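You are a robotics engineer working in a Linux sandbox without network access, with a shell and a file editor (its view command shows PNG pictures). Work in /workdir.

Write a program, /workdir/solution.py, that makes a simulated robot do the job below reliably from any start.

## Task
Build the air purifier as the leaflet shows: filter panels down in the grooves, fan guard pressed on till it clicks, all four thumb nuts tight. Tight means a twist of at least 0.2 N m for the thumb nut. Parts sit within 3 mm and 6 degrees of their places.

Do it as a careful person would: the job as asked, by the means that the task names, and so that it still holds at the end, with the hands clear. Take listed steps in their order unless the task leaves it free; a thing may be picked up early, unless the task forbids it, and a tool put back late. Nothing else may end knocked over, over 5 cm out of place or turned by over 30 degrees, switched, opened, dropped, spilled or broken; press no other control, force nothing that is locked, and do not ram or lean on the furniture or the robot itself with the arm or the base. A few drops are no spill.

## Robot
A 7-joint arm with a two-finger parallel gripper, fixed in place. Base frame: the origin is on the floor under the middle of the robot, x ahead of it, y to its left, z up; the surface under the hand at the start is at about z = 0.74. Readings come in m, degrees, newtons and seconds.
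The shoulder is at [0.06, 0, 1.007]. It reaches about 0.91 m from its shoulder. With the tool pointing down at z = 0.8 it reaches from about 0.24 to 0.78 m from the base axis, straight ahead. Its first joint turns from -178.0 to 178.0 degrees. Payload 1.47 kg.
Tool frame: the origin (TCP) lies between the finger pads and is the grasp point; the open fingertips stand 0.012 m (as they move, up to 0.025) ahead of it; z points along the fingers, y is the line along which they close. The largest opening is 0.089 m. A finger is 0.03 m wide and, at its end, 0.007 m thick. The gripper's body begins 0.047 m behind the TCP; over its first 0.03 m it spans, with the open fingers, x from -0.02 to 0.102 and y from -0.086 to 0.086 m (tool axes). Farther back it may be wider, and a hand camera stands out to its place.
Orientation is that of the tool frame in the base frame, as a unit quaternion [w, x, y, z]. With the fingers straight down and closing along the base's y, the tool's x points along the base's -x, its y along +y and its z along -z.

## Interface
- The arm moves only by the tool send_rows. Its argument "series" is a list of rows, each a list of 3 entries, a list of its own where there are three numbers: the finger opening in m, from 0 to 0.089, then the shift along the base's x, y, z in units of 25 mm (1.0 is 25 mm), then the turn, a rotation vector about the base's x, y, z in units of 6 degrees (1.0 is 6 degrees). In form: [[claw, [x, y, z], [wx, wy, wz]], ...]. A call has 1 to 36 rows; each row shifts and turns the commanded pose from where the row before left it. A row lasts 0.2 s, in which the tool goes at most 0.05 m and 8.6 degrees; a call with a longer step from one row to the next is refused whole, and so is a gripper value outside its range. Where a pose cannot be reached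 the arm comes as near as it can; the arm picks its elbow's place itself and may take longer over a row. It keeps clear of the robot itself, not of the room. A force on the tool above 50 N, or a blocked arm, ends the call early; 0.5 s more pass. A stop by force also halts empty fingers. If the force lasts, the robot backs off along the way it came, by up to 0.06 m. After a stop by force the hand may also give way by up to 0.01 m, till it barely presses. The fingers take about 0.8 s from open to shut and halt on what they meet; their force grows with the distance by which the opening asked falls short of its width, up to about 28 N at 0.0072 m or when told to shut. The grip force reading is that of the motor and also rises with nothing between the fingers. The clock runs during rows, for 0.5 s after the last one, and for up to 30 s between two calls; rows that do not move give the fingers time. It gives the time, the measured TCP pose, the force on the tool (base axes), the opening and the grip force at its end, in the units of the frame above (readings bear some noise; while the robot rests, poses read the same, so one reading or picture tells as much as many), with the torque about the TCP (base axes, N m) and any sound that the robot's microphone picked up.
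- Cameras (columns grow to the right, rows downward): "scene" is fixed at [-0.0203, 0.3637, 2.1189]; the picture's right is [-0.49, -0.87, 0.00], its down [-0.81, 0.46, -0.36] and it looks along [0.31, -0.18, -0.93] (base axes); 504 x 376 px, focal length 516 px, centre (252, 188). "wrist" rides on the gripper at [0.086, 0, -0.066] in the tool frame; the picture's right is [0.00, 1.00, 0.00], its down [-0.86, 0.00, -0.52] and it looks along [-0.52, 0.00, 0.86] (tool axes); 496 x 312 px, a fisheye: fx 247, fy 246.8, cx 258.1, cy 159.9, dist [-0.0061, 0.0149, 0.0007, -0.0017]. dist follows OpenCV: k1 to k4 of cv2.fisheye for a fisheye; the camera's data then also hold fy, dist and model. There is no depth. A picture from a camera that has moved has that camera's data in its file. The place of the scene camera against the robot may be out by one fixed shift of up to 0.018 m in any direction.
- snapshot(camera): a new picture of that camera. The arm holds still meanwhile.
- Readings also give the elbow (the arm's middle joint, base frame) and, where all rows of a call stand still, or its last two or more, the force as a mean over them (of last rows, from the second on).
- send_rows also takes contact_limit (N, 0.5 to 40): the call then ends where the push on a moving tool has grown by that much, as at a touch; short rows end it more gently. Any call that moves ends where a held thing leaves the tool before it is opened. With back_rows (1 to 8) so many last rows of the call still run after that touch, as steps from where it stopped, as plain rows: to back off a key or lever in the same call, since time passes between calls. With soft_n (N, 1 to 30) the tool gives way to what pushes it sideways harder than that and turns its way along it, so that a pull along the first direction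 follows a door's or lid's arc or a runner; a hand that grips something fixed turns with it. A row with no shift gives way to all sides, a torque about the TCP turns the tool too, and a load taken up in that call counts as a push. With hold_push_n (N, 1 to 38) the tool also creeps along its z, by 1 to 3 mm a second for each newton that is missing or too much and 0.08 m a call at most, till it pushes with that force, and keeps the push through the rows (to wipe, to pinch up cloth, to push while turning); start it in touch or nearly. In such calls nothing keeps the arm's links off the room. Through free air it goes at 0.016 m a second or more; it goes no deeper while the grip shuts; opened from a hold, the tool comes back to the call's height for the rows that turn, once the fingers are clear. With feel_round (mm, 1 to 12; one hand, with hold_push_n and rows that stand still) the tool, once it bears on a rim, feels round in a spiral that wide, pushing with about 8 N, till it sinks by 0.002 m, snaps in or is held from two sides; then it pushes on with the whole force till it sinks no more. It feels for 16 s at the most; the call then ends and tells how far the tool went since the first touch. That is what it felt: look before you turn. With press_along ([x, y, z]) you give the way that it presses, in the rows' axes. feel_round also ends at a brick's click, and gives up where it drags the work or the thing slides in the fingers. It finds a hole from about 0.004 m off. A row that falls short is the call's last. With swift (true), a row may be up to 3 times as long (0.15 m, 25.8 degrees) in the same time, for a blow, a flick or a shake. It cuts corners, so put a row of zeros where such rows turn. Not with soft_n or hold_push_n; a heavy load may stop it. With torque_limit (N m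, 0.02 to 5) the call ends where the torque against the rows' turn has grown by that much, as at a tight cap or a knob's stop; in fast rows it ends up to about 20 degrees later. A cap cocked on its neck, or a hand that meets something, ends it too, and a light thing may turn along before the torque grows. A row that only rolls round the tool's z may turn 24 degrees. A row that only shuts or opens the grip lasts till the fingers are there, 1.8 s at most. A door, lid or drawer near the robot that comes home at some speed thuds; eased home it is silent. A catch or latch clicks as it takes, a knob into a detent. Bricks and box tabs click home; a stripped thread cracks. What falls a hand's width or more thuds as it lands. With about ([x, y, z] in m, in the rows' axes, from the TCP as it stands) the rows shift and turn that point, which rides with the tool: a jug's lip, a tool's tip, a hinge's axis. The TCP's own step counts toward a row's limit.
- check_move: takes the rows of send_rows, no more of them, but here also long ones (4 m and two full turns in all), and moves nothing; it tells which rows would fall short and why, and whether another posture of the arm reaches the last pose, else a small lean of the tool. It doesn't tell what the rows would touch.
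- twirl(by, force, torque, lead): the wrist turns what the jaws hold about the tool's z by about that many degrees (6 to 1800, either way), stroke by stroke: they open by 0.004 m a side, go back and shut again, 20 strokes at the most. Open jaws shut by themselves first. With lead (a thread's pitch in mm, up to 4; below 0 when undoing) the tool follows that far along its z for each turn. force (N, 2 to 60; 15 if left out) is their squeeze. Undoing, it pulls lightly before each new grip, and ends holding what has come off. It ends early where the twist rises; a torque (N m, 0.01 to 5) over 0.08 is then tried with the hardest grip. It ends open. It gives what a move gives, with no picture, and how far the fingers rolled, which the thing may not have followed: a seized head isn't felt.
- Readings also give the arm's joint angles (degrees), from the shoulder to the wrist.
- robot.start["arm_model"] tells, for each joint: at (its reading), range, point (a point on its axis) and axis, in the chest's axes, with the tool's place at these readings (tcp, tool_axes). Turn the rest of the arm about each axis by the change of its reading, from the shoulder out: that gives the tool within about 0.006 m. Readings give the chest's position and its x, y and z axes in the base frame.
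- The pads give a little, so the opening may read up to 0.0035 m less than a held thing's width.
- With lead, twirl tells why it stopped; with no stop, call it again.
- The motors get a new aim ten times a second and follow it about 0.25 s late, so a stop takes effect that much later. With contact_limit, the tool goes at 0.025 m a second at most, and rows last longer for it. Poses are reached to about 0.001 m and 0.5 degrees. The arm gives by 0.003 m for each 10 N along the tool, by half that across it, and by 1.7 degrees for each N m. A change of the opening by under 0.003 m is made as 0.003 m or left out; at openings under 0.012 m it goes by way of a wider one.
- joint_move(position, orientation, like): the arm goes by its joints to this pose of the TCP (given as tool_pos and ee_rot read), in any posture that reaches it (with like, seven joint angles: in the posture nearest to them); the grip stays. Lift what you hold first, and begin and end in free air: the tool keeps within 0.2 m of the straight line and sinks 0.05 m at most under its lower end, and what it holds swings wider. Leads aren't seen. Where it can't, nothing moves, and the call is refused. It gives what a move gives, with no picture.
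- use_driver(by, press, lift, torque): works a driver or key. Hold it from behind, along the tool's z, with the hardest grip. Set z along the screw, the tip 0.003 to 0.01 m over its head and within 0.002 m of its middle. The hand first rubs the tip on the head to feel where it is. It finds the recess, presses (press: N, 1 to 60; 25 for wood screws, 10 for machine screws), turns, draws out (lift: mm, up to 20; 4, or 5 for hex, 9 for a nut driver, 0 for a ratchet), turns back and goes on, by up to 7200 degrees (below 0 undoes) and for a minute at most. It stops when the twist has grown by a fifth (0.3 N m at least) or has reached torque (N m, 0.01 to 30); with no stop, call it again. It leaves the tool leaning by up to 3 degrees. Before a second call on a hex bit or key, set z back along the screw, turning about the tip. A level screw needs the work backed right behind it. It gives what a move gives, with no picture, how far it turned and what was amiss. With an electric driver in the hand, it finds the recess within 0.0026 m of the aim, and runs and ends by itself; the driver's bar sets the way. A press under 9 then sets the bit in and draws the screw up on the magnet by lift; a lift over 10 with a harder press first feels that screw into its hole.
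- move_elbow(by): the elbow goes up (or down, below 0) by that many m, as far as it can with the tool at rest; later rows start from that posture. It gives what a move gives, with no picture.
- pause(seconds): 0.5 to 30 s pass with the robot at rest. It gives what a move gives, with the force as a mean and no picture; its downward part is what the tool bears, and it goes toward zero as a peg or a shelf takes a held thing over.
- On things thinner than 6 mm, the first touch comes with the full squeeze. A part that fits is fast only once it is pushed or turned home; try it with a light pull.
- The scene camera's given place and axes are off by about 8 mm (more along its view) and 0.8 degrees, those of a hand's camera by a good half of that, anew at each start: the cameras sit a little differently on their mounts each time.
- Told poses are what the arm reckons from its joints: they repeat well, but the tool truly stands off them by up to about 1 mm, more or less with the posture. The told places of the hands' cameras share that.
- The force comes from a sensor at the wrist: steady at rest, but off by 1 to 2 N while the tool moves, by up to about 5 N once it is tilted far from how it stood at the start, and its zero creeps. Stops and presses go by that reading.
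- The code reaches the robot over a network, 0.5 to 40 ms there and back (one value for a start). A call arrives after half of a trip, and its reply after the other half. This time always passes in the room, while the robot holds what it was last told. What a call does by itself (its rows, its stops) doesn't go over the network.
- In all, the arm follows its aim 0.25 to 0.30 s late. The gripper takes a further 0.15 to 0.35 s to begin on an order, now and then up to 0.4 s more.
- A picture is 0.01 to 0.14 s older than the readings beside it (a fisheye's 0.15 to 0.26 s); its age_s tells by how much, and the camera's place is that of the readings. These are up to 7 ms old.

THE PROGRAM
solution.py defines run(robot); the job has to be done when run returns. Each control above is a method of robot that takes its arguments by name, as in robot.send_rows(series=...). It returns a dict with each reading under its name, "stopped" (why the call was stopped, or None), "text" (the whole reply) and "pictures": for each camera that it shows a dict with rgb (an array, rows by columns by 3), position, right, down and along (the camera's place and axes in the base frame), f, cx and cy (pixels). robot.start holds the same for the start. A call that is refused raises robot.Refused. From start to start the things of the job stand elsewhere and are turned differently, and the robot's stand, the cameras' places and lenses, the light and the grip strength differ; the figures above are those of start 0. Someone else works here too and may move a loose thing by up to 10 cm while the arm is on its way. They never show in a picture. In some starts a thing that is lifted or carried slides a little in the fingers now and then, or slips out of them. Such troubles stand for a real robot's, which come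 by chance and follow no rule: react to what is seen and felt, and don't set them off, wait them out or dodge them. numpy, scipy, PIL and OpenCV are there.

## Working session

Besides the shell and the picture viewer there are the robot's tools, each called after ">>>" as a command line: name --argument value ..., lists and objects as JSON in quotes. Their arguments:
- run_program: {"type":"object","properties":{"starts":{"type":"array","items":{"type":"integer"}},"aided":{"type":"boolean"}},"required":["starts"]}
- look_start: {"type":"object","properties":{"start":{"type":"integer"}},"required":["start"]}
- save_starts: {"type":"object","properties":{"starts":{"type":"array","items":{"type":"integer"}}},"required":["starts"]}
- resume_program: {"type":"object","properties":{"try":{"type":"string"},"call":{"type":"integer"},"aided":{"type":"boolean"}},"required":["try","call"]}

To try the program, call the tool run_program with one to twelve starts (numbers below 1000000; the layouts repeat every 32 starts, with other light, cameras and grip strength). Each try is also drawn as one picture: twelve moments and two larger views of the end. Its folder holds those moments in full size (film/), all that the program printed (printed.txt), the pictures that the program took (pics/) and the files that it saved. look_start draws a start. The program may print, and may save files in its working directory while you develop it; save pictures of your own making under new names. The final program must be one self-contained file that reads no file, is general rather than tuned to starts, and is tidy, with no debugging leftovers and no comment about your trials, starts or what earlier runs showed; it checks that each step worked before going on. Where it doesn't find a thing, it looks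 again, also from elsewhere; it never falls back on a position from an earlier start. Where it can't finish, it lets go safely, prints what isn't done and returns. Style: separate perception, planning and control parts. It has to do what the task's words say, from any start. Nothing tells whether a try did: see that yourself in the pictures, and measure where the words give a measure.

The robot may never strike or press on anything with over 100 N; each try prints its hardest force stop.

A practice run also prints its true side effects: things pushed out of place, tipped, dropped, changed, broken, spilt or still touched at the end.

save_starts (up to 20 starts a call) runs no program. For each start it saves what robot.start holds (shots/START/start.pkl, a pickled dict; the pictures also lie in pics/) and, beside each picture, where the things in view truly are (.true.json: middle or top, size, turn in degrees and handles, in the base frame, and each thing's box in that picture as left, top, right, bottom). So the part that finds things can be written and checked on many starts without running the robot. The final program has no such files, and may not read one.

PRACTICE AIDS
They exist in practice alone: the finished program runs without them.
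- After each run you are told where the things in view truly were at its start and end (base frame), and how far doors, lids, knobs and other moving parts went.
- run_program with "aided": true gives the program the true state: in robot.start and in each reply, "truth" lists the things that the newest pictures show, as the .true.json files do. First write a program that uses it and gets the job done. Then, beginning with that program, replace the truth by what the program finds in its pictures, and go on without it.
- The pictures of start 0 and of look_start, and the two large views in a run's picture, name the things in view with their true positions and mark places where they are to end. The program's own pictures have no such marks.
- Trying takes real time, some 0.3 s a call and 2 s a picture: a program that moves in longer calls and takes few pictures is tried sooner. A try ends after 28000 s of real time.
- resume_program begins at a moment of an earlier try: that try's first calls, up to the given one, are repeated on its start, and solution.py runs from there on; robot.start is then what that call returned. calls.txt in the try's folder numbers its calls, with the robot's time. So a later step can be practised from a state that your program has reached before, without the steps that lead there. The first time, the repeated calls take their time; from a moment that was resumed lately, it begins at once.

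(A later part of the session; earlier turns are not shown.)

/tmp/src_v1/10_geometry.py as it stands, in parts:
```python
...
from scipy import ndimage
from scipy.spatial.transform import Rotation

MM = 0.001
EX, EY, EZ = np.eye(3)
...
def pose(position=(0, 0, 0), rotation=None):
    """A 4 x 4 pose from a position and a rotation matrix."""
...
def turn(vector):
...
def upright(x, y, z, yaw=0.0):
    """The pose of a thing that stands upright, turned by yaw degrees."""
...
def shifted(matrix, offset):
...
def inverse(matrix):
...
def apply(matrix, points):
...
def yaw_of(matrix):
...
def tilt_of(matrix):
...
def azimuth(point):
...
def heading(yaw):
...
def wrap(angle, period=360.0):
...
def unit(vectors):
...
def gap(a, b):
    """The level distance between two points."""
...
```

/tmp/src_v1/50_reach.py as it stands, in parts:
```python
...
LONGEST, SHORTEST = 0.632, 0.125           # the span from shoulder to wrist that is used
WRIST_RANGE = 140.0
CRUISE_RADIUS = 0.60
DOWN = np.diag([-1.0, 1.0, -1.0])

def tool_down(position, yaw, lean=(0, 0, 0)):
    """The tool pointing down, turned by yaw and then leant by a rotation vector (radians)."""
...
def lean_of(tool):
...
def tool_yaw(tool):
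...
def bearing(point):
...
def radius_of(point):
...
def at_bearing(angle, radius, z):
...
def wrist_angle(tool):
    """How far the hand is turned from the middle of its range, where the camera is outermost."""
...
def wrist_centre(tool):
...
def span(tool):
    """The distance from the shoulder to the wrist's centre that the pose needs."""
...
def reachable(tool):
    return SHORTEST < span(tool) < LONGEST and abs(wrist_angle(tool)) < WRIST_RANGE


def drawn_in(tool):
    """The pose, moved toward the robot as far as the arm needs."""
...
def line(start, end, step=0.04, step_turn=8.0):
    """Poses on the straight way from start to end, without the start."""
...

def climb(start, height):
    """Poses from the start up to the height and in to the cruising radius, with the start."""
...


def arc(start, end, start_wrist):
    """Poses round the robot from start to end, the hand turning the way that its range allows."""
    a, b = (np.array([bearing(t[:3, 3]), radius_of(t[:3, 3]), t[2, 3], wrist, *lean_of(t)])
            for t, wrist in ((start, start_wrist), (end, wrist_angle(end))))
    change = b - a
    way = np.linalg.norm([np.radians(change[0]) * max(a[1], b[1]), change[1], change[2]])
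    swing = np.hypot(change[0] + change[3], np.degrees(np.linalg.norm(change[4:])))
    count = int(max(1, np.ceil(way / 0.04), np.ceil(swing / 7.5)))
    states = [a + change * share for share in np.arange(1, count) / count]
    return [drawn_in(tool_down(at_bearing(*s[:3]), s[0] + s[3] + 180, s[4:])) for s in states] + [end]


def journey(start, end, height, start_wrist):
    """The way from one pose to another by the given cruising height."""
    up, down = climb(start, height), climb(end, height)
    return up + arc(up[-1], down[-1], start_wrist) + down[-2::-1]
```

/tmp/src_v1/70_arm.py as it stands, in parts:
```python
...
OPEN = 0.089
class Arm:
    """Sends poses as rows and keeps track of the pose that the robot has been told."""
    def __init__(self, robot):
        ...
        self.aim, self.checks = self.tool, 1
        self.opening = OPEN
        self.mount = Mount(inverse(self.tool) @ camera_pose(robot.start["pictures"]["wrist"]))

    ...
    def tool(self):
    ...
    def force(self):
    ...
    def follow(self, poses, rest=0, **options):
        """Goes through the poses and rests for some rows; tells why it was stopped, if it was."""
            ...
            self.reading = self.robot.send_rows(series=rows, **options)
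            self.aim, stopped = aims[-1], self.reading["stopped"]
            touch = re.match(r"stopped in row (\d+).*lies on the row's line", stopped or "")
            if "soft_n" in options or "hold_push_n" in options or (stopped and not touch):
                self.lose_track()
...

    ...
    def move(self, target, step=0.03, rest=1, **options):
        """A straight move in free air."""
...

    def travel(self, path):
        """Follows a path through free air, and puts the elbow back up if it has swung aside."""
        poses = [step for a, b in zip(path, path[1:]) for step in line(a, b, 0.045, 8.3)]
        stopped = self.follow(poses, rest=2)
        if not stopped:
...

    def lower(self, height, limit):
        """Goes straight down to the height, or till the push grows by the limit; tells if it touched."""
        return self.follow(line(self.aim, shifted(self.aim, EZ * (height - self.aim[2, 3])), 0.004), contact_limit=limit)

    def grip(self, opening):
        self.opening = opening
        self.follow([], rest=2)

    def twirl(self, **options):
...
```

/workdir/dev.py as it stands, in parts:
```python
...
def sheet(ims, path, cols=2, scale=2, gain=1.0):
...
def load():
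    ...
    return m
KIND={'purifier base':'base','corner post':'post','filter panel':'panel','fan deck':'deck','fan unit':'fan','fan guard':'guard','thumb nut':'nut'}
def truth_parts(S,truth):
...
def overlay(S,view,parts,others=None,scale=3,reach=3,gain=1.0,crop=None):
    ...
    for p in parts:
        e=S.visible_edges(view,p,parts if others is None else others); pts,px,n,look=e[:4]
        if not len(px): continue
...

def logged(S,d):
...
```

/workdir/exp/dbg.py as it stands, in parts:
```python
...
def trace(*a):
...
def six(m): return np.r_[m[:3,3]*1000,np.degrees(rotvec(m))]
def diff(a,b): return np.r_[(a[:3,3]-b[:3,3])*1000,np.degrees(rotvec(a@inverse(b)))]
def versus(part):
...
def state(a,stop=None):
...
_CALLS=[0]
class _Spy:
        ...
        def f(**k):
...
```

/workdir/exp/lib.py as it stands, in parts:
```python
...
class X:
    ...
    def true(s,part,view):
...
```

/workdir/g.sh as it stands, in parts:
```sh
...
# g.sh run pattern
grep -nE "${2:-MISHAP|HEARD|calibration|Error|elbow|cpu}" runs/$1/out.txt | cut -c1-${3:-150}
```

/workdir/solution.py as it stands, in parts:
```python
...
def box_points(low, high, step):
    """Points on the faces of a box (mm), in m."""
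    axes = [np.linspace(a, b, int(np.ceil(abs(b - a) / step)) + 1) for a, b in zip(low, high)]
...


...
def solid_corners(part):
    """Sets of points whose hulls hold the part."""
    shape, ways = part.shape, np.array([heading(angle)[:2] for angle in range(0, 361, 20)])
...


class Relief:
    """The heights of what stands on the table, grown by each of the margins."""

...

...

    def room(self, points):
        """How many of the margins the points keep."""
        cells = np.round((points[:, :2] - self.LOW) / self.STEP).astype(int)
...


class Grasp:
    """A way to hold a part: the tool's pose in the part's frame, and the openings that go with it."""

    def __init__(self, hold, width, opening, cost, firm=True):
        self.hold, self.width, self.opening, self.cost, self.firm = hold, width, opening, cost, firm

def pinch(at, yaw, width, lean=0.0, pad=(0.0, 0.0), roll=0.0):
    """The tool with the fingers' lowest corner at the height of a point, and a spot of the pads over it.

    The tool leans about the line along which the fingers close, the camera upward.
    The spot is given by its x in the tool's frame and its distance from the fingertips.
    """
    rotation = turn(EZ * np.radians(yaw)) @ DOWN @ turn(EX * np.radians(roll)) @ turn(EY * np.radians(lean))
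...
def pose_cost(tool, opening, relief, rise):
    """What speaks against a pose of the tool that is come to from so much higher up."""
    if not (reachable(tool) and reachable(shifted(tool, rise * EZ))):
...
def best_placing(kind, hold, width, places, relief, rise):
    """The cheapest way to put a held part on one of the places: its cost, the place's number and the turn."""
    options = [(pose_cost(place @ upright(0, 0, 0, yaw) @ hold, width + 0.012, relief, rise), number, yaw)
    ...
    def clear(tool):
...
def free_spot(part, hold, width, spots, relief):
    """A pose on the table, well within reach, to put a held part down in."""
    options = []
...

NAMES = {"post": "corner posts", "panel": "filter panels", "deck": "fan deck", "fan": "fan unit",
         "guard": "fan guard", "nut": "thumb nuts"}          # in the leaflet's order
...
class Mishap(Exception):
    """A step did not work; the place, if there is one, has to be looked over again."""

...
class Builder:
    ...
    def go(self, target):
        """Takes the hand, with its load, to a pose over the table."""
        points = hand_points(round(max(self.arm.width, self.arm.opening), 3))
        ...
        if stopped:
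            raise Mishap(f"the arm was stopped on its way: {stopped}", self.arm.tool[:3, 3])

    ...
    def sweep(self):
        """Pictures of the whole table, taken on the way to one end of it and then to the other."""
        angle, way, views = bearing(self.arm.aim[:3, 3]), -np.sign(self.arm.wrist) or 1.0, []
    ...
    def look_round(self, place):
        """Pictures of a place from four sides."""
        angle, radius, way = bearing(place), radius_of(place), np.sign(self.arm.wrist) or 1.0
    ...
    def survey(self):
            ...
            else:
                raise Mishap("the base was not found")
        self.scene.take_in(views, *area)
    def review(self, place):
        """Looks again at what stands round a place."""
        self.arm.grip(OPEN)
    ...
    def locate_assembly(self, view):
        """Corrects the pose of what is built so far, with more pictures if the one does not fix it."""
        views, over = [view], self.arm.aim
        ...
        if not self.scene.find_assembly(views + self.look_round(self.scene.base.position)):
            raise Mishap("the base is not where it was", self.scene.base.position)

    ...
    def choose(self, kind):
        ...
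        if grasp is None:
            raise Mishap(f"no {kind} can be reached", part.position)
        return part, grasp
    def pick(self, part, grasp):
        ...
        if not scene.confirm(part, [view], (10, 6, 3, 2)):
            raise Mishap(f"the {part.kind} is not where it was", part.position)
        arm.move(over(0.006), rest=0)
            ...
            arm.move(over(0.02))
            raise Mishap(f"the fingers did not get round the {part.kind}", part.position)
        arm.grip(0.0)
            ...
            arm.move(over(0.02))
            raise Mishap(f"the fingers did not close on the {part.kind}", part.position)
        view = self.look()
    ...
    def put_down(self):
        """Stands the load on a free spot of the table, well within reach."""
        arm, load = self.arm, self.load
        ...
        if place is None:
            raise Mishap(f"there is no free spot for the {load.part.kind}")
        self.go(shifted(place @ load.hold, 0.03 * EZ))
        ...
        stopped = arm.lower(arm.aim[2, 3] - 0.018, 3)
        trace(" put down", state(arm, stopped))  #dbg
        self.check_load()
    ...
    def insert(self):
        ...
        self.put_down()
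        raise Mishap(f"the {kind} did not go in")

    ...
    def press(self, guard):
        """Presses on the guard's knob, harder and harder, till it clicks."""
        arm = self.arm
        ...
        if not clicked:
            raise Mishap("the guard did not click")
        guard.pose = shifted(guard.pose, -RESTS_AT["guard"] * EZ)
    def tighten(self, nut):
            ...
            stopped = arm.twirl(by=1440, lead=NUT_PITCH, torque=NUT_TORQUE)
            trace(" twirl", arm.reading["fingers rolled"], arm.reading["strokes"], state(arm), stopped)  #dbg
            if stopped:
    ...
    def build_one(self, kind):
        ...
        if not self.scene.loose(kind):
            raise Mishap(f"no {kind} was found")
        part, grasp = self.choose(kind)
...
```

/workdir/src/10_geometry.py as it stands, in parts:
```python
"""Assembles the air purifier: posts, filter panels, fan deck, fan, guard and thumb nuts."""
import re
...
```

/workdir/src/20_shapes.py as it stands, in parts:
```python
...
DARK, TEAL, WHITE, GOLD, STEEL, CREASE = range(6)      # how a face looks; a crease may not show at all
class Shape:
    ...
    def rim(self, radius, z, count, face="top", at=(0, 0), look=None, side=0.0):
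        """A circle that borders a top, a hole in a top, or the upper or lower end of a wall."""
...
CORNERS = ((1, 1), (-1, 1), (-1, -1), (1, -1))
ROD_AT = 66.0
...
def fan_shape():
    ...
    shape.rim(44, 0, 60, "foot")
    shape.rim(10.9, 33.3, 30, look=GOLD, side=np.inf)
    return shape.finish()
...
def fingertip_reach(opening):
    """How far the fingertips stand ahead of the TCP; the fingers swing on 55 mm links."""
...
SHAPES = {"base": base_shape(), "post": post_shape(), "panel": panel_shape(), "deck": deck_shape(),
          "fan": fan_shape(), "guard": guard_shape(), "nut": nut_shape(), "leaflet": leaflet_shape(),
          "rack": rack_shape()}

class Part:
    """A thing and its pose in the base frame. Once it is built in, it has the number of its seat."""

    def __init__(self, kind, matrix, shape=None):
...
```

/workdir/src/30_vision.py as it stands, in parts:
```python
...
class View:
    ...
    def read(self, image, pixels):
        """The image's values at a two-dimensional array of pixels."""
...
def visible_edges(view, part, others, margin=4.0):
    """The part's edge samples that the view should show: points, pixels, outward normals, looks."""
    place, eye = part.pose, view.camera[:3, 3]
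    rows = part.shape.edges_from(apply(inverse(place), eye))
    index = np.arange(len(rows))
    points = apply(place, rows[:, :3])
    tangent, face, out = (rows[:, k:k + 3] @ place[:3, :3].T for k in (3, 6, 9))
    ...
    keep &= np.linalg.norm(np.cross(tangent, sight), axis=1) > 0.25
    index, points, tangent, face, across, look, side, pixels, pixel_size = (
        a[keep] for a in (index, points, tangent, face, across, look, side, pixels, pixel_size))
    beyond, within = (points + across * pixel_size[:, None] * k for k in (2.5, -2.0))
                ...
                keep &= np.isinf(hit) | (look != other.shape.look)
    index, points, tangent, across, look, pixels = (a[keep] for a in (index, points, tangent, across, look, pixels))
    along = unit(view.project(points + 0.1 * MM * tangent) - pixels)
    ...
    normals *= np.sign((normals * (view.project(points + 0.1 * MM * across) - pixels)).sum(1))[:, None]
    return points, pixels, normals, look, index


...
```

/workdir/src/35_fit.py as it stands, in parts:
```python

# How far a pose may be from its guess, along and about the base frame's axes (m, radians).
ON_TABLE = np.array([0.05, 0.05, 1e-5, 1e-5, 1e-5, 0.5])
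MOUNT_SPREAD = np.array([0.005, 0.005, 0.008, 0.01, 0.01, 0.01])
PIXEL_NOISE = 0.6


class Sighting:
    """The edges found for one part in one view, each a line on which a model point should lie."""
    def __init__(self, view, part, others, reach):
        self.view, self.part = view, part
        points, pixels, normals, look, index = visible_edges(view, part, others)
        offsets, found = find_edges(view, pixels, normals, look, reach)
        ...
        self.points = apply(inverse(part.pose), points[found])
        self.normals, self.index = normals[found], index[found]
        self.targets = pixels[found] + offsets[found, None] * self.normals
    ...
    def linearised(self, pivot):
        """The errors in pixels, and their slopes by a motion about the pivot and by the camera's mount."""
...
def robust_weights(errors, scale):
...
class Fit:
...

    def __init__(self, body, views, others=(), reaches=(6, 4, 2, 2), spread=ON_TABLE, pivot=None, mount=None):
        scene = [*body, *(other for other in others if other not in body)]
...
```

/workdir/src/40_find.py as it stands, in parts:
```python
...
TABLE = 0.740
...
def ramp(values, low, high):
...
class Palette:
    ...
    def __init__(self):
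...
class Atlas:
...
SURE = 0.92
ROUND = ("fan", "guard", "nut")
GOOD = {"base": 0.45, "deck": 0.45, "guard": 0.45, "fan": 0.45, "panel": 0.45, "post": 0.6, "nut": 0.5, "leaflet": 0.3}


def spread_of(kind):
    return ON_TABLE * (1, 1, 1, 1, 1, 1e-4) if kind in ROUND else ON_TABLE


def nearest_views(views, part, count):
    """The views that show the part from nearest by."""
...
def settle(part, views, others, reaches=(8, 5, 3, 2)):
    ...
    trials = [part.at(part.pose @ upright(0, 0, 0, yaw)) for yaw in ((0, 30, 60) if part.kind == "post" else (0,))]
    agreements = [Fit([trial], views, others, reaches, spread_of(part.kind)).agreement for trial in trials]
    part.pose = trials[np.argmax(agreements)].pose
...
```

```bash
cd /workdir && cp -r src /tmp/src_v1b && python - <<'E'
p='src/35_fit.py'; s=open(p).read()
s=s.replace('''# How far a pose may be from its guess, along and about the base frame's axes (m, radians).
ON_TABLE = np.array([0.05, 0.05, 1e-5, 1e-5, 1e-5, 0.5])
''','''# How far a pose may be from its guess, along and about two level axes and the upright one (m, radians).
ON_TABLE = np.array([0.05, 0.05, 1e-5, 1e-5, 1e-5, 0.5])
NEAR_BY = np.array([0.004, 0.004, 0.0007, 1e-5, 1e-5, 0.05])
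UP_OR_DOWN = np.array([0.0001, 0.0001, 0.005, 1e-5, 1e-5, 1e-5])
ANYHOW = np.array([0.01, 0.01, 0.01, 0.3, 0.3, 0.3])
''')
s=s.replace("PIXEL_NOISE = 0.6\n","PIXEL_NOISE = 0.6\nROUND = (\"fan\", \"guard\", \"nut\")\n")
s=s.replace("points, pixels, normals, look, index = visible_edges","points, pixels, normals, look = visible_edges").replace("self.normals, self.index = normals[found], index[found]","self.normals = normals[found]")
a=s.index("    def __init__(self, body, views"); 
s=s[:a]+'''    def __init__(self, body, views, others=(), reaches=(6, 4, 2, 2), spread=ON_TABLE, about=None, mount=None):
        scene = [*body, *(other for other in others if other not in body)]
        about = pose(body[0].position) if about is None else about
        axes = block_diag(about[:3, :3], about[:3, :3], np.eye(6))
        stiffness = axes @ np.diag(np.r_[spread, MOUNT_SPREAD if mount else np.full(6, 1e-7)] ** -2.0) @ axes.T
        if body[0].kind in ROUND:
            stiffness[3:6, 3:6] += 1e10 * np.outer(body[0].pose[:3, 2], body[0].pose[:3, 2])
        pivot, moved = about[:3, 3], np.zeros(12)
        for reach in reaches:
            sightings = [Sighting(view, part, scene, reach) for part in body for view in views]
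            fingers = [Sighting(view, view.carried[0], (), reach) for view in views if mount and reach <= 8]
            for scale in (1.5 * reach, reach, max(0.7 * reach, 1.2)):
                normal, gradient = stiffness.copy(), stiffness @ moved
                for errors, slopes in (sighting.linearised(pivot) for sighting in sightings + fingers if len(sighting.points)):
                    weighted = slopes * robust_weights(errors, scale)[:, None]
                    normal += weighted.T @ slopes
                    gradient += weighted.T @ errors
                change = -np.linalg.solve(normal, gradient)
                motion = pose(pivot + change[:3], turn(change[3:6])) @ pose(-pivot)
                pivot, moved = pivot + change[:3], moved + change
                for part in body:
                    part.pose = motion @ part.pose
                if mount:
                    mount.error = mount.error @ pose(change[6:9], turn(change[9:]))
        self.agreeing = sum(int((np.abs(sighting.errors()) < 1.2).sum()) for sighting in sightings)
        self.expected = sum(sighting.expected for sighting in sightings)
        self.agreement = self.agreeing / max(self.expected, 12)
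        variances = np.diag(np.linalg.inv(normal[np.ix_([0, 1, 5], [0, 1, 5])]))
        self.doubt = float(np.sqrt(variances @ (1, 1, body[0].shape.radius ** 2)))
'''
open(p,'w').write(s)
p='src/30_vision.py'; s=open(p).read()
s=s.replace("    index = np.arange(len(rows))\n","").replace("    index, points, tangent, face, across","    points, tangent, face, across").replace("for a in (index, points,","for a in (points,").replace("    index, points, tangent, across","    points, tangent, across").replace("normals, look, index\n","normals, look\n")
open(p,'w').write(s)
p='src/10_geometry.py'; s=open(p).read()
s=s.replace("from scipy.spatial","from scipy.linalg import block_diag\nfrom scipy.spatial")
open(p,'w').write(s)
p='src/40_find.py'; s=open(p).read()
s=s.replace('ROUND = ("fan", "guard", "nut")\n','').replace('''def spread_of(kind):
    return ON_TABLE * (1, 1, 1, 1, 1, 1e-4) if kind in ROUND else ON_TABLE


''','').replace("reaches, spread_of(part.kind))","reaches)")
open(p,'w').write(s)
E
cat > t5.py <<'E'
# held-part slide estimates against truth
from dev import *
S=load()
for d in sys.argv[1:]:
    L=logged(S,d); prev=None
    for c,v in L.items():
        if len(v.carried)<2: prev=None; continue
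        h=v.carried[1]
        T=[t for t in v.truth if KIND.get(t['name'])==h.kind and np.linalg.norm(np.array(t['centre'])-h.middle)<0.03]
        if not T: continue
        t=T[0]; true=h.pose.copy(); true[:3,3]+=np.array(t['centre'])-h.middle
        key=(h.kind,round(v.tool[2,3]*100))
        if key==prev: continue
        prev=key; res=[]
        for s0 in (0,5):   # the part is believed s0 mm higher than it is
            R=[]
            for k in (0,3,6,9,12):
                h.pose=S.shifted(true,S.EZ*(s0-k)*1e-3); f=S.Fit([h],[v],v.parts,(5,3,2,2),S.UP_OR_DOWN); dz=(h.pose[2,3]-true[2,3])*1000
                R.append((f.agreeing-0.15*abs(dz-s0),dz,f.agreement,f.agreeing))
            b=max(R); alt=[r[3] for r in R if abs(r[1]-b[1])>2.5]
            res+=[b[1],b[2],b[3],max(alt+[0])]
        print(d,c,h.kind,*np.round(res,2))
E
export OMP_NUM_THREADS=1 OPENBLAS_NUM_THREADS=1; (python t5.py 010_start9 011_start{0,1,2,7} > /tmp/o1 2>&1 &  python t5.py 011_start{3,5,6} > /tmp/o2 2>&1; wait); cat /tmp/o1 /tmp/o2 > /tmp/o; python - <<'E'
import numpy as np
R=[l.split() for l in open('/tmp/o')]
for k in ('post','panel','deck','fan','guard','nut'):
    a=np.array([[float(x) for x in r[3:]] for r in R if r[2]==k])
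    print(k,len(a),'dz',np.percentile(a[:,0],[0,5,50,95,100]).round(1),np.percentile(a[:,4],[0,5,50,95,100]).round(1),'agr',np.percentile(a[:,1],[0,5,50]).round(2),'n',np.percentile(a[:,2],[0,50]),'alt/n',np.percentile(a[:,3]/np.maximum(a[:,2],1),[50,95,100]).round(2))
for r in R:
    if max(abs(float(r[3])),abs(float(r[7])))>2.2: print(*r)
E
```

```text
post 107 dz [-11.   -2.5   0.2   1.    1.7] [-10.9  -1.8   0.2   1.5   5.1] agr [0.27 0.39 0.84] n [12. 57.] alt/n [0.49 0.74 0.91]
panel 109 dz [-1.  -0.6  0.2  1.   1.8] [-2.1 -0.6  0.2  1.   1.9] agr [0.31 0.69 0.92] n [17. 55.] alt/n [0.   0.77 1.  ]
deck 27 dz [-3.6 -2.  -0.4  0.4  0.6] [-1.3 -1.  -0.3  2.4  4. ] agr [0.51 0.56 0.82] n [ 83. 137.] alt/n [0.29 0.89 0.98]
fan 12 dz [-0.4 -0.4  0.4  0.9  1.2] [-0.4 -0.4  0.4  0.9  1.2] agr [0.58 0.6  0.68] n [29.  46.5] alt/n [0.31 0.38 0.38]
guard 13 dz [-1.4 -1.2 -0.5  0.1  0.3] [-1.4 -1.2 -0.5  0.1  0.3] agr [0.58 0.6  0.86] n [53. 80.] alt/n [0.29 0.42 0.45]
nut 59 dz [-2.1 -0.2  0.6  1.5  1.8] [-2.1 -0.2  0.6  1.5  1.8] agr [0.53 0.66 0.8 ] n [32. 46.] alt/n [0.35 0.48 0.54]
010_start9 210 deck -2.28 0.51 89.0 87.0 3.95 0.61 102.0 87.0
010_start9 216 deck -3.55 0.56 96.0 93.0 3.21 0.62 105.0 96.0
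011_start2 155 post -2.74 0.61 34.0 5.0 -2.63 0.61 34.0 13.0
011_start3 68 post -11.0 0.39 27.0 20.0 1.22 0.31 20.0 18.0
011_start3 74 post -10.66 0.31 22.0 20.0 3.68 0.33 21.0 20.0
011_start3 98 post -6.0 0.42 34.0 27.0 -6.01 0.44 34.0 25.0
011_start3 395 post -10.85 0.71 46.0 29.0 -10.86 0.71 44.0 30.0
011_start3 410 post -1.37 0.32 24.0 17.0 5.07 0.32 23.0 22.0
011_start3 414 post 1.01 0.43 32.0 27.0 4.43 0.49 37.0 28.0
011_start3 423 post -3.71 0.29 24.0 18.0 -4.04 0.3 25.0 19.0
```

```bash
cd /workdir && sed -i 's/e=S.visible_edges(view,p,parts if others is None else others); pts,px,n,look=e\[:4\]/pts,px,n,look=S.visible_edges(view,p,parts if others is None else others)/' dev.py && cat > t6.py <<'E'
from dev import *
S=load()
ims=[]
for d,cs in (('011_start3',(66,68,74)),('011_start2',(155,)),('010_start9',(210,216))):
    L=logged(S,d); 
    for c in cs:
        c=min(L,key=lambda k:abs(k-c)); v=L[c]
        if len(v.carried)>1:
            h=v.carried[1]; t=[t for t in v.truth if KIND.get(t['name'])==h.kind and np.linalg.norm(np.array(t['centre'])-h.middle)<0.03][0]
            h.pose[:3,3]+=np.array(t['centre'])-h.middle; print(c,t['tilt'],S.tilt_of(h.pose))
        ims.append(overlay(S,v,v.carried[1:],v.parts,scale=2,crop=(100,30,420,312),gain=1.3))
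sheet(ims,'/tmp/a.png',cols=3,scale=1)
E
python t6.py; grep -n "#6[0-9] \|#7[0-9] " -A3 runs/011_start3/out.txt | cut -c1-140 | head -24
```

```text
66 0 0.43163395577869124
68 0 14.805831492197601
74 15 0.16025219554986447
155 1 0.2638300526864721
210 3 0.5633733269884968
216 3 0.24497855244662997
68: down #61 t107 z87.2 off[0.3 -0.2 -0.4] F[-0.2 0.3 0.1] w43.9  
69-  confirm post 0.65 85 [0.2 0.4 0.8 0.0 0.0 0.3] vs truth -0.5 0.1 1.2 yaw 0.9 tilt 0.0/0
70: shut #63 t108 z87.8 off[-0.2 0.5 0.2] F[-0.0 0.2 0.1] w27.9  
71-  hold 0.71 59 [-0.5 0.5 -0.3 -0.2 0.3 -0.5] vs truth -0.4 0.1 1.0 yaw 0.9 tilt 0.0/0
72: go #65 t114 z242.9 off[0.1 0.0 -0.0] F[-0.6 -0.2 -0.5] w27.9  
73-  held 6 0.51 64 [3.9 -7.3 -13.3 -0.7 -14.8 -1.0] vs truth -8.0 -7.6 -13.5 yaw -0.2 tilt 14.8/0
74-  assembly 0.98 129 0.27 [0.2 0.1 -0.3 -0.0 0.0 -0.1] vs truth -0.9 -0.8 -0.4 yaw 0.4 tilt 0.0/0
75: go #67 t116 z282.7 off[-0.3 0.3 0.1] F[-0.3 0.5 -0.2] w27.9  
76-  assembly 0.94 268 0.19 [0.3 -0.1 -0.2 -0.0 0.0 -0.2] vs truth -0.8 -1.1 -0.3 yaw 0.3 tilt 0.0/0
77: go #69 t117 z253.5 off[-0.2 -0.2 -0.3] F[0.1 -0.4 -0.5] w27.9  
78-  held 6 0.56 61 [-0.1 -0.1 0.1 -0.1 0.0 -0.1] vs truth -11.3 -7.4 -11.2 yaw -0.8 tilt 0.5/15
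79-  held 6 0.42 68 [-0.7 -0.3 -2.7 -0.2 0.2 -0.0] vs truth -12.1 -7.2 -14.3 yaw -0.8 tilt 0.2/15
80: lowered 0 [0.0 0.0 0.0] height 94.05 #74 t122 z219.7 off[1.0 0.1 0.0] F[-0.3 -0.7 0.6] w27.9 stopped in row 7: touch 
81-  held 6 0.42 77 [0.2 -0.2 0.1 -0.0 -0.0 0.1] vs truth -11.8 -7.1 -14.4 yaw -0.7 tilt 0.2/15
82: lowered 1 [0.9 0.0 0.0] height 93.72 #77 t124 z219.3 off[0.8 0.2 0.0] F[0.3 -0.5 0.9] w27.9 stopped in row 3: touch 
83-  held 6 0.47 67 [0.3 0.2 2.3 0.0 -0.1 0.0] vs truth -10.6 -7.2 -11.9 yaw -0.7 tilt 0.2/15
84- lowered 2 [0.0 0.9 0.0] height 96.40 #80 t126 z219.7 off[0.5 0.0 0.0] F[-0.2 -0.6 1.1] w27.9 stopped in row 3: touch 
85-  held 6 0.50 67 [0.8 -0.2 0.7 -0.1 -0.2 -0.0] vs truth -11.0 -6.9 -11.1 yaw -0.7 tilt 0.4/15
```

View /tmp/a.png

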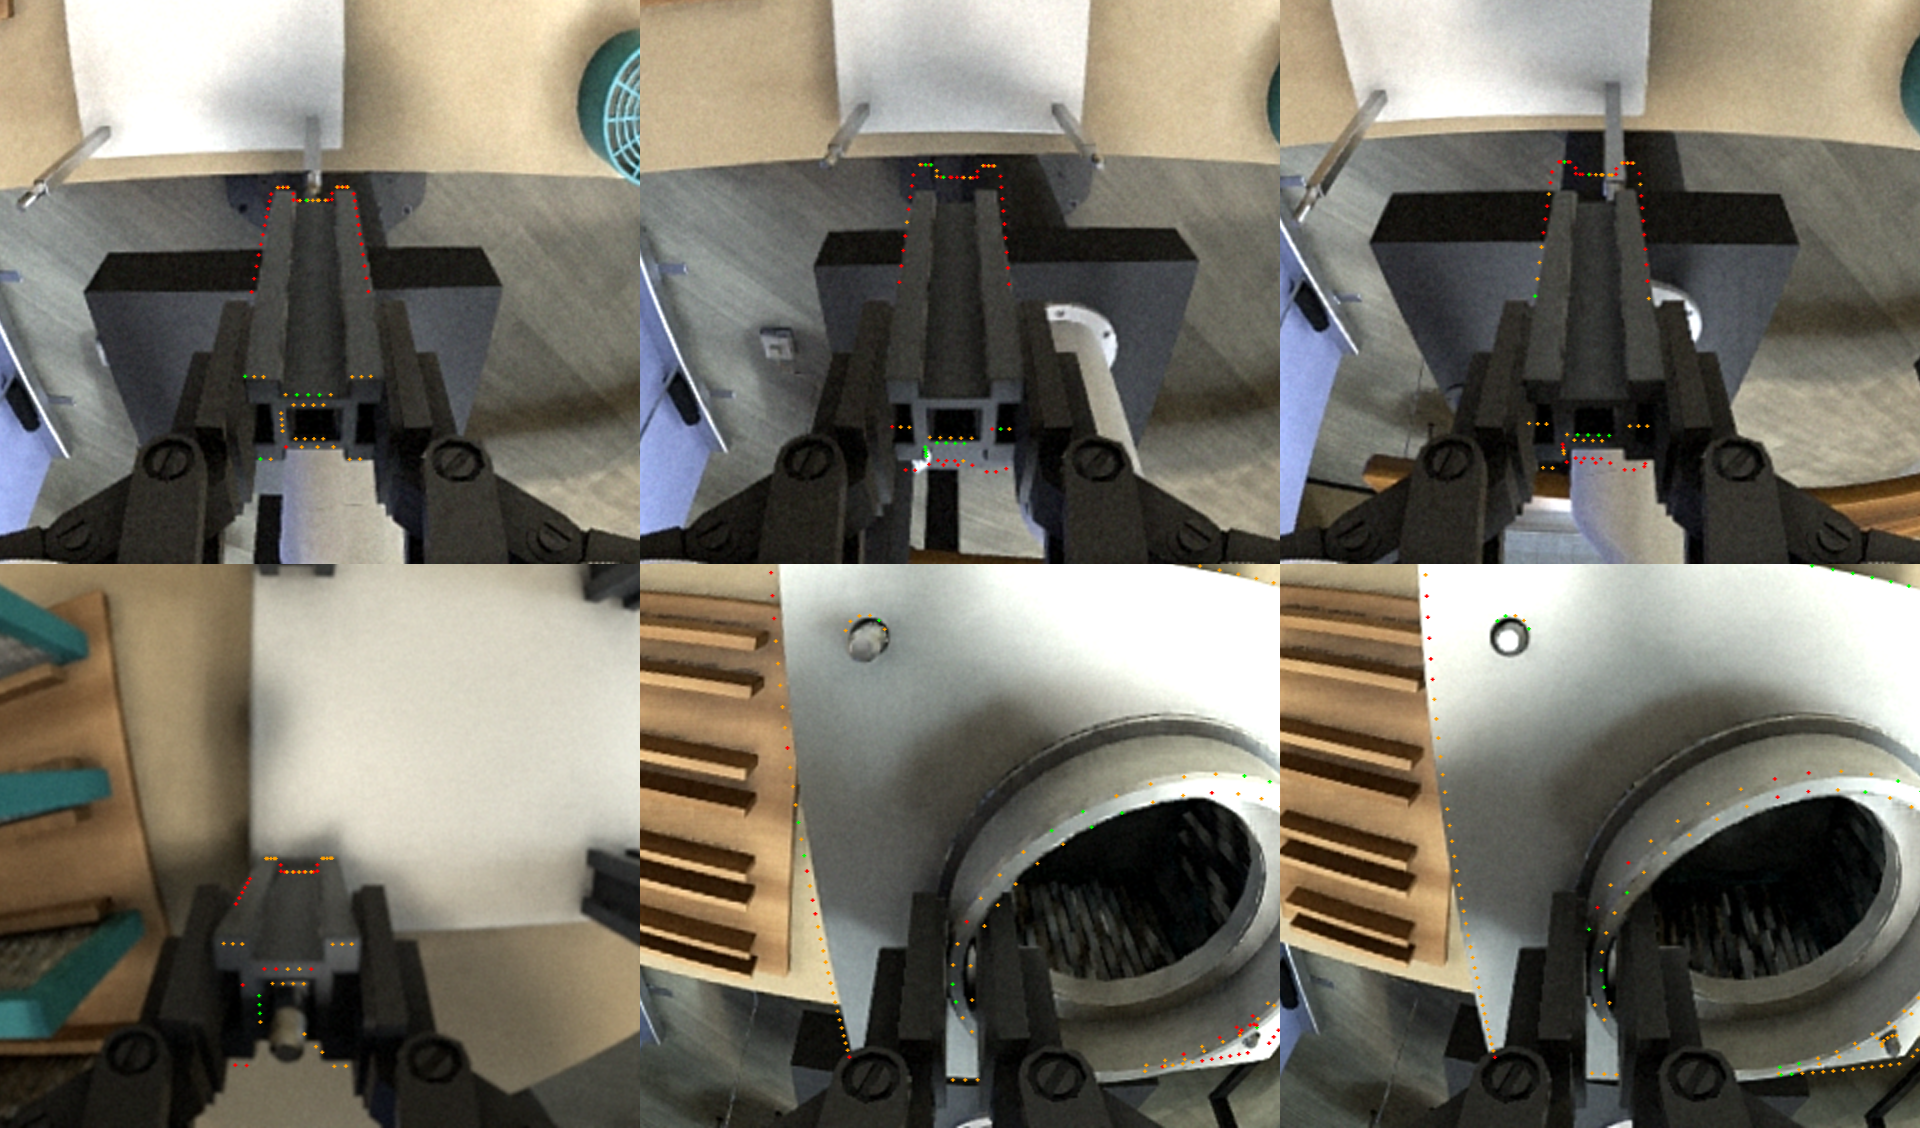

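```bash
cd /workdir && python - <<'E'
p='src/20_shapes.py'; s=open(p).read()
s=s.replace("shape.rim(10.9, 33.3, 30, look=GOLD","shape.rim(10.9, 33.3, 48, look=GOLD")
a=s.index("\n\nclass Part:")
s=s[:a]+'''
# The places of the parts on the base.
PLATE_TOP, POST_TOP, DECK_TOP = 25 * MM, 115 * MM, 123 * MM
SEATS = {
    "post": [upright(*ROD_AT * MM * np.array(corner), PLATE_TOP) for corner in CORNERS],
    "panel": [upright(*ROD_AT * MM * heading(yaw)[:2], PLATE_TOP, yaw + 90) for yaw in range(0, 360, 90)],
    "deck": [upright(0, 0, POST_TOP)],
    "fan": [upright(0, 0, DECK_TOP + 2 * MM)],
    "guard": [upright(0, 0, DECK_TOP + 2 * MM)],
    "nut": [upright(*ROD_AT * MM * np.array(corner), DECK_TOP) for corner in CORNERS],
}
# How far over its seat a part first meets what takes it, and how far over it stays until it is pressed or screwed.
ENTRY = {"post": 0.109, "panel": 0.090, "deck": 0.019, "fan": 0.020, "guard": 0.020, "nut": 0.011}
RESTS_AT = {"post": 0.0, "panel": 0.0, "deck": 0.0, "fan": 0.0, "guard": 0.001, "nut": 0.0055}
SYMMETRY = {"post": 90, "panel": 180, "deck": 90, "fan": 30, "guard": 30, "nut": 30}      # turns that leave it the same
ROUND = ("fan", "guard", "nut")


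class Part:
    """A thing and its pose in the base frame. Once it is built in, it has the number of its seat."""

    def __init__(self, kind, matrix, shape=None):
        self.kind, self.pose, self.shape = kind, matrix, shape or SHAPES[kind]
        self.seat = None

    @property
    def position(self):
        return self.pose[:3, 3]

    @property
    def middle(self):
        return apply(self.pose, self.shape.middle)

    @property
    def corners(self):
        return apply(self.pose, list(product(*zip(*self.shape.extent))))

    def at(self, matrix):
        return Part(self.kind, matrix, self.shape)

    def twins(self):
        """Its pose, and for a part that is the same both ways up also that turned over."""
        turned_over = self.pose @ pose(2 * self.shape.middle * EZ, turn(np.pi * EX))
        return [self.pose, turned_over] if self.kind in ("post", "panel") else [self.pose]
'''
open(p,'w').write(s)
p='src/35_fit.py'; s=open(p).read()
s=s.replace('ROUND = ("fan", "guard", "nut")\n','')
open(p,'w').write(s)
E
cat > src/45_scene.py <<'E'


# ======================================================================================
# Perception: keeping track of the parts
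# ======================================================================================

COUNTS = {"base": 1, "leaflet": 1, "deck": 1, "guard": 1, "panel": 4, "fan": 1, "post": 4, "nut": 4}
# How a part may shift in the fingers: across the line along which they close, along it, and upward.
IN_FINGERS = {"panel": np.array([0.0005, 0.0001, 0.005, 1e-5, 0.03, 1e-5]),
              "deck": np.array([0.0005, 0.0005, 0.005, 0.04, 0.04, 0.01])}
IN_SEAT = np.array([0.0007, 0.0007, 0.005, 1e-5, 1e-5, 0.01])


class Scene:
    """The parts that stand on the table or are built in."""

    def __init__(self):
        self.parts, self.racks, self.places, self.palette = [], [], [], Palette()

    def all(self, kind):
        return [part for part in self.parts if part.kind == kind]

    def loose(self, kind=None):
        return [part for part in self.parts if part.seat is None and part.kind in SEATS and kind in (None, part.kind)]

    def missing(self, kind):
        return COUNTS[kind] - len(self.all(kind))

    @property
    def base(self):
        return self.all("base")[0]

    @property
    def assembly(self):
        return [self.base] + [part for part in self.parts if part.seat is not None]

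    def without(self, part):
        return [other for other in self.parts if other is not part]

    def free_seats(self, kind):
        taken = [part.seat for part in self.all(kind)]
        return {number: self.base.pose @ seat for number, seat in enumerate(SEATS[kind]) if number not in taken}

    def spots(self):
        """Points that must be table, since they lie among places where parts have stood."""
        hull = cv2.convexHull(np.array(self.places, np.float32))
        grid = product(np.arange(-0.3, 0.8, 0.025), np.arange(-0.7, 0.7, 0.025))
        return [np.array(spot) for spot in grid if cv2.pointPolygonTest(hull, spot, False) > 0] + self.places

    def take_in(self, views, low, high):
        """Checks the loose parts against the views, and looks in the area for those that are missing."""
        for part in self.loose():
            if self.confirm(part, nearest_views(views, part, 3)) is False:
                self.parts.remove(part)
        atlas = Atlas(views, self.palette, low, high)
        atlas.add(list(self.parts))
        for search in (self.find_standing, self.find_seated, self.find_fallen):
            for kind in COUNTS:
                if self.missing(kind):
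                    found = search(atlas, kind)[:self.missing(kind)]
                    atlas.add(found)
                    self.parts += found

    def find_standing(self, atlas, kind):
        found = find(atlas, kind, self.missing(kind))
        self.places += [part.position[:2] for part in found if kind != "leaflet"]
        self.racks += [Part("rack", part.pose) for part in found if kind == "panel"]
        return found

    def find_seated(self, atlas, kind):
        found = []
        for number, place in self.free_seats(kind).items() if kind in SEATS else ():
            part = Part(kind, shifted(place, RESTS_AT[kind] * EZ))
            if self.sits(part, nearest_views(atlas.views, part, 4), 0.62):
                part.seat = number
                found.append(part)
        return found

    def find_fallen(self, atlas, kind):
        return find_anyhow(atlas, kind, self.missing(kind)) if kind in SEATS else []

    def confirm(self, part, views, reaches=(6, 4, 2, 2)):
        """Corrects a part's place on the table by the views; False if it is not there, None if they do not tell."""
        trial = part.at(part.pose)
        fit = Fit([trial], views, self.without(part), reaches, ON_TABLE * (0.25, 0.25, 1, 1, 1, 0.4), pose(part.middle))
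        trace("  confirm", part.kind, fit.agreement, fit.expected, diff(trial.pose, part.pose), versus(trial))  #dbg
        if fit.expected < 20:
            return None
        if fit.agreement < 0.42:
            return False
        part.pose = trial.pose
        return True

    def sits(self, part, views, least=0.5):
        """Whether the views show the part in its pose, and not above it."""
        trials = [part.at(shifted(part.pose, rise * EZ)) for rise in (0.0, 0.004, 0.008)]
        fits = [Fit([trial], views, self.without(part), (4, 3, 2), IN_SEAT) for trial in trials]
        fit, trial = max(zip(fits, trials), key=lambda pair: pair[0].agreeing)
        trace("  sits", part.kind, fit.agreement, fit.expected, diff(trial.pose, part.pose), versus(trial))  #dbg
        return fit.agreement > least and trial.position[2] - part.position[2] < 0.003

    def fit_assembly(self, views, reaches=(6, 4, 2, 2), spread=NEAR_BY, motion=np.eye(4)):
        """Fits what is built so far as one body; returns the fit and the motion that it asks for."""
        copies = [part.at(motion @ part.pose) for part in self.assembly]
        lead = [part for part in copies if part.kind in ("deck", "guard")] or copies
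        others = copies + [part for part in self.parts if part not in self.assembly]
        before = lead[0].pose
        fit = Fit(lead, views, others, reaches, spread)
        trace("  assembly", fit.agreement, fit.expected, fit.doubt * 1000, diff(lead[0].pose, before), versus(lead[0]))  #dbg
        return fit, lead[0].pose @ inverse(before) @ motion

    def correct_assembly(self, views, doubt):
        """Corrects the pose of what is built so far if the views fix it that well, and tells so."""
        fit, motion = self.fit_assembly(views)
        return fit.doubt < doubt and self.move_assembly(fit, motion)

    def find_assembly(self, views):
        """Looks for what is built so far round its last place; tells whether it was found."""
        lead = ([part for part in self.assembly if part.kind == "deck"] or [self.base])[0]
        atlas = Atlas(views, self.palette, lead.position - 0.3, lead.position + 0.3)
        motions = [np.eye(4)]
        for _, guess in atlas.candidates(lead.kind, 5, lead.position[2]):
            turned = wrap(yaw_of(guess) - yaw_of(lead.pose), 90) + yaw_of(lead.pose)
            motions.append(upright(*guess[:3, 3], turned) @ inverse(lead.pose))
        fits = [self.fit_assembly(views, (14, 8, 5, 3, 2), ON_TABLE, motion) for motion in motions]
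        return self.move_assembly(*max(fits, key=lambda result: result[0].agreement))

    def move_assembly(self, fit, motion):
        if fit.agreement > 0.55:
            for part in self.assembly:
                part.pose = motion @ part.pose
        return fit.agreement > 0.55

    def fit_held(self, view):
        """The pose of the part in the hand, which may have slid down in the fingers."""
        held = view.carried[1]
        start, results = held.pose, []
        about = upright(*apply(view.tool, 0.015 * EZ), azimuth(view.tool[:3, 1]) - 90)
        for slide in (0.0, 0.003, 0.006, 0.009, 0.012):
            held.pose = shifted(start, -slide * EZ)
            fit = Fit([held], [view], self.parts, (5, 3, 2, 2), IN_FINGERS.get(held.kind, UP_OR_DOWN), about)
            moved = np.linalg.norm(held.pose[:3, 3] - start[:3, 3])
            results.append((fit.agreeing * (1 - 15 * moved), fit.agreement, held.pose))
            if fit.agreement > 0.8:
                break
        _, agreement, best = max(results, key=lambda result: result[0])
        held.pose = best if agreement > 0.45 else start
        trace("  held", len(results), agreement, fit.expected, diff(held.pose, start), versus(held))  #dbg
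        return held.pose
E
cat > src/42_fallen.py <<'E'


def find_anyhow(atlas, kind, count):
    return []
E
python - <<'E'
p='/workdir/src/50_reach.py'; s=open(p).read()
s=s.replace("WRIST_RANGE = 140.0\nCRUISE_RADIUS = 0.60\n","WRIST_RANGE, LEAN_RANGE = 140.0, 72.0\n")
s=s.replace('''    return SHORTEST < span(tool) < LONGEST and abs(wrist_angle(tool)) < WRIST_RANGE''','''    return (-tool[2, 2] > np.cos(np.radians(LEAN_RANGE)) and SHORTEST < span(tool) < LONGEST
            and abs(wrist_angle(tool)) < WRIST_RANGE)''')
s=s[:s.index("def climb")]+'''def arc(start, end, start_wrist):
    """Poses round the robot from start to end, the hand turning the way that its range allows."""
    a, b = (np.array([bearing(t[:3, 3]), radius_of(t[:3, 3]), t[2, 3], wrist, *lean_of(t)])
            for t, wrist in ((start, start_wrist), (end, wrist_angle(end))))
    change = b - a
    way = np.linalg.norm([np.radians(change[0]) * max(a[1], b[1]), change[1]])
    swing = np.hypot(change[0] + change[3], np.degrees(np.linalg.norm(change[4:])))
    count = int(max(1, np.ceil(way / 0.02), np.ceil(swing / 7.5)))
    states = [a + change * share for share in np.arange(1, count) / count]
    return [start, *(tool_down(at_bearing(*s[:3]), s[0] + s[3] + 180, s[4:]) for s in states), end]


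def at_height(tool, height):
    return drawn_in(shifted(tool, (height - tool[2, 3]) * EZ))


def lift(tool, start, end):
    """Poses over or under the tool's, from one height to another, without the first."""
    count = int(np.ceil(abs(end - start) / 0.02 - 1e-6))
    return [at_height(tool, height) for height in np.linspace(start, end, count + 1)[1:]]
'''
open(p,'w').write(s)
E
cat > src/55_grasp.py <<'E'


# ======================================================================================
# Planning: room for the hand, grasps and places
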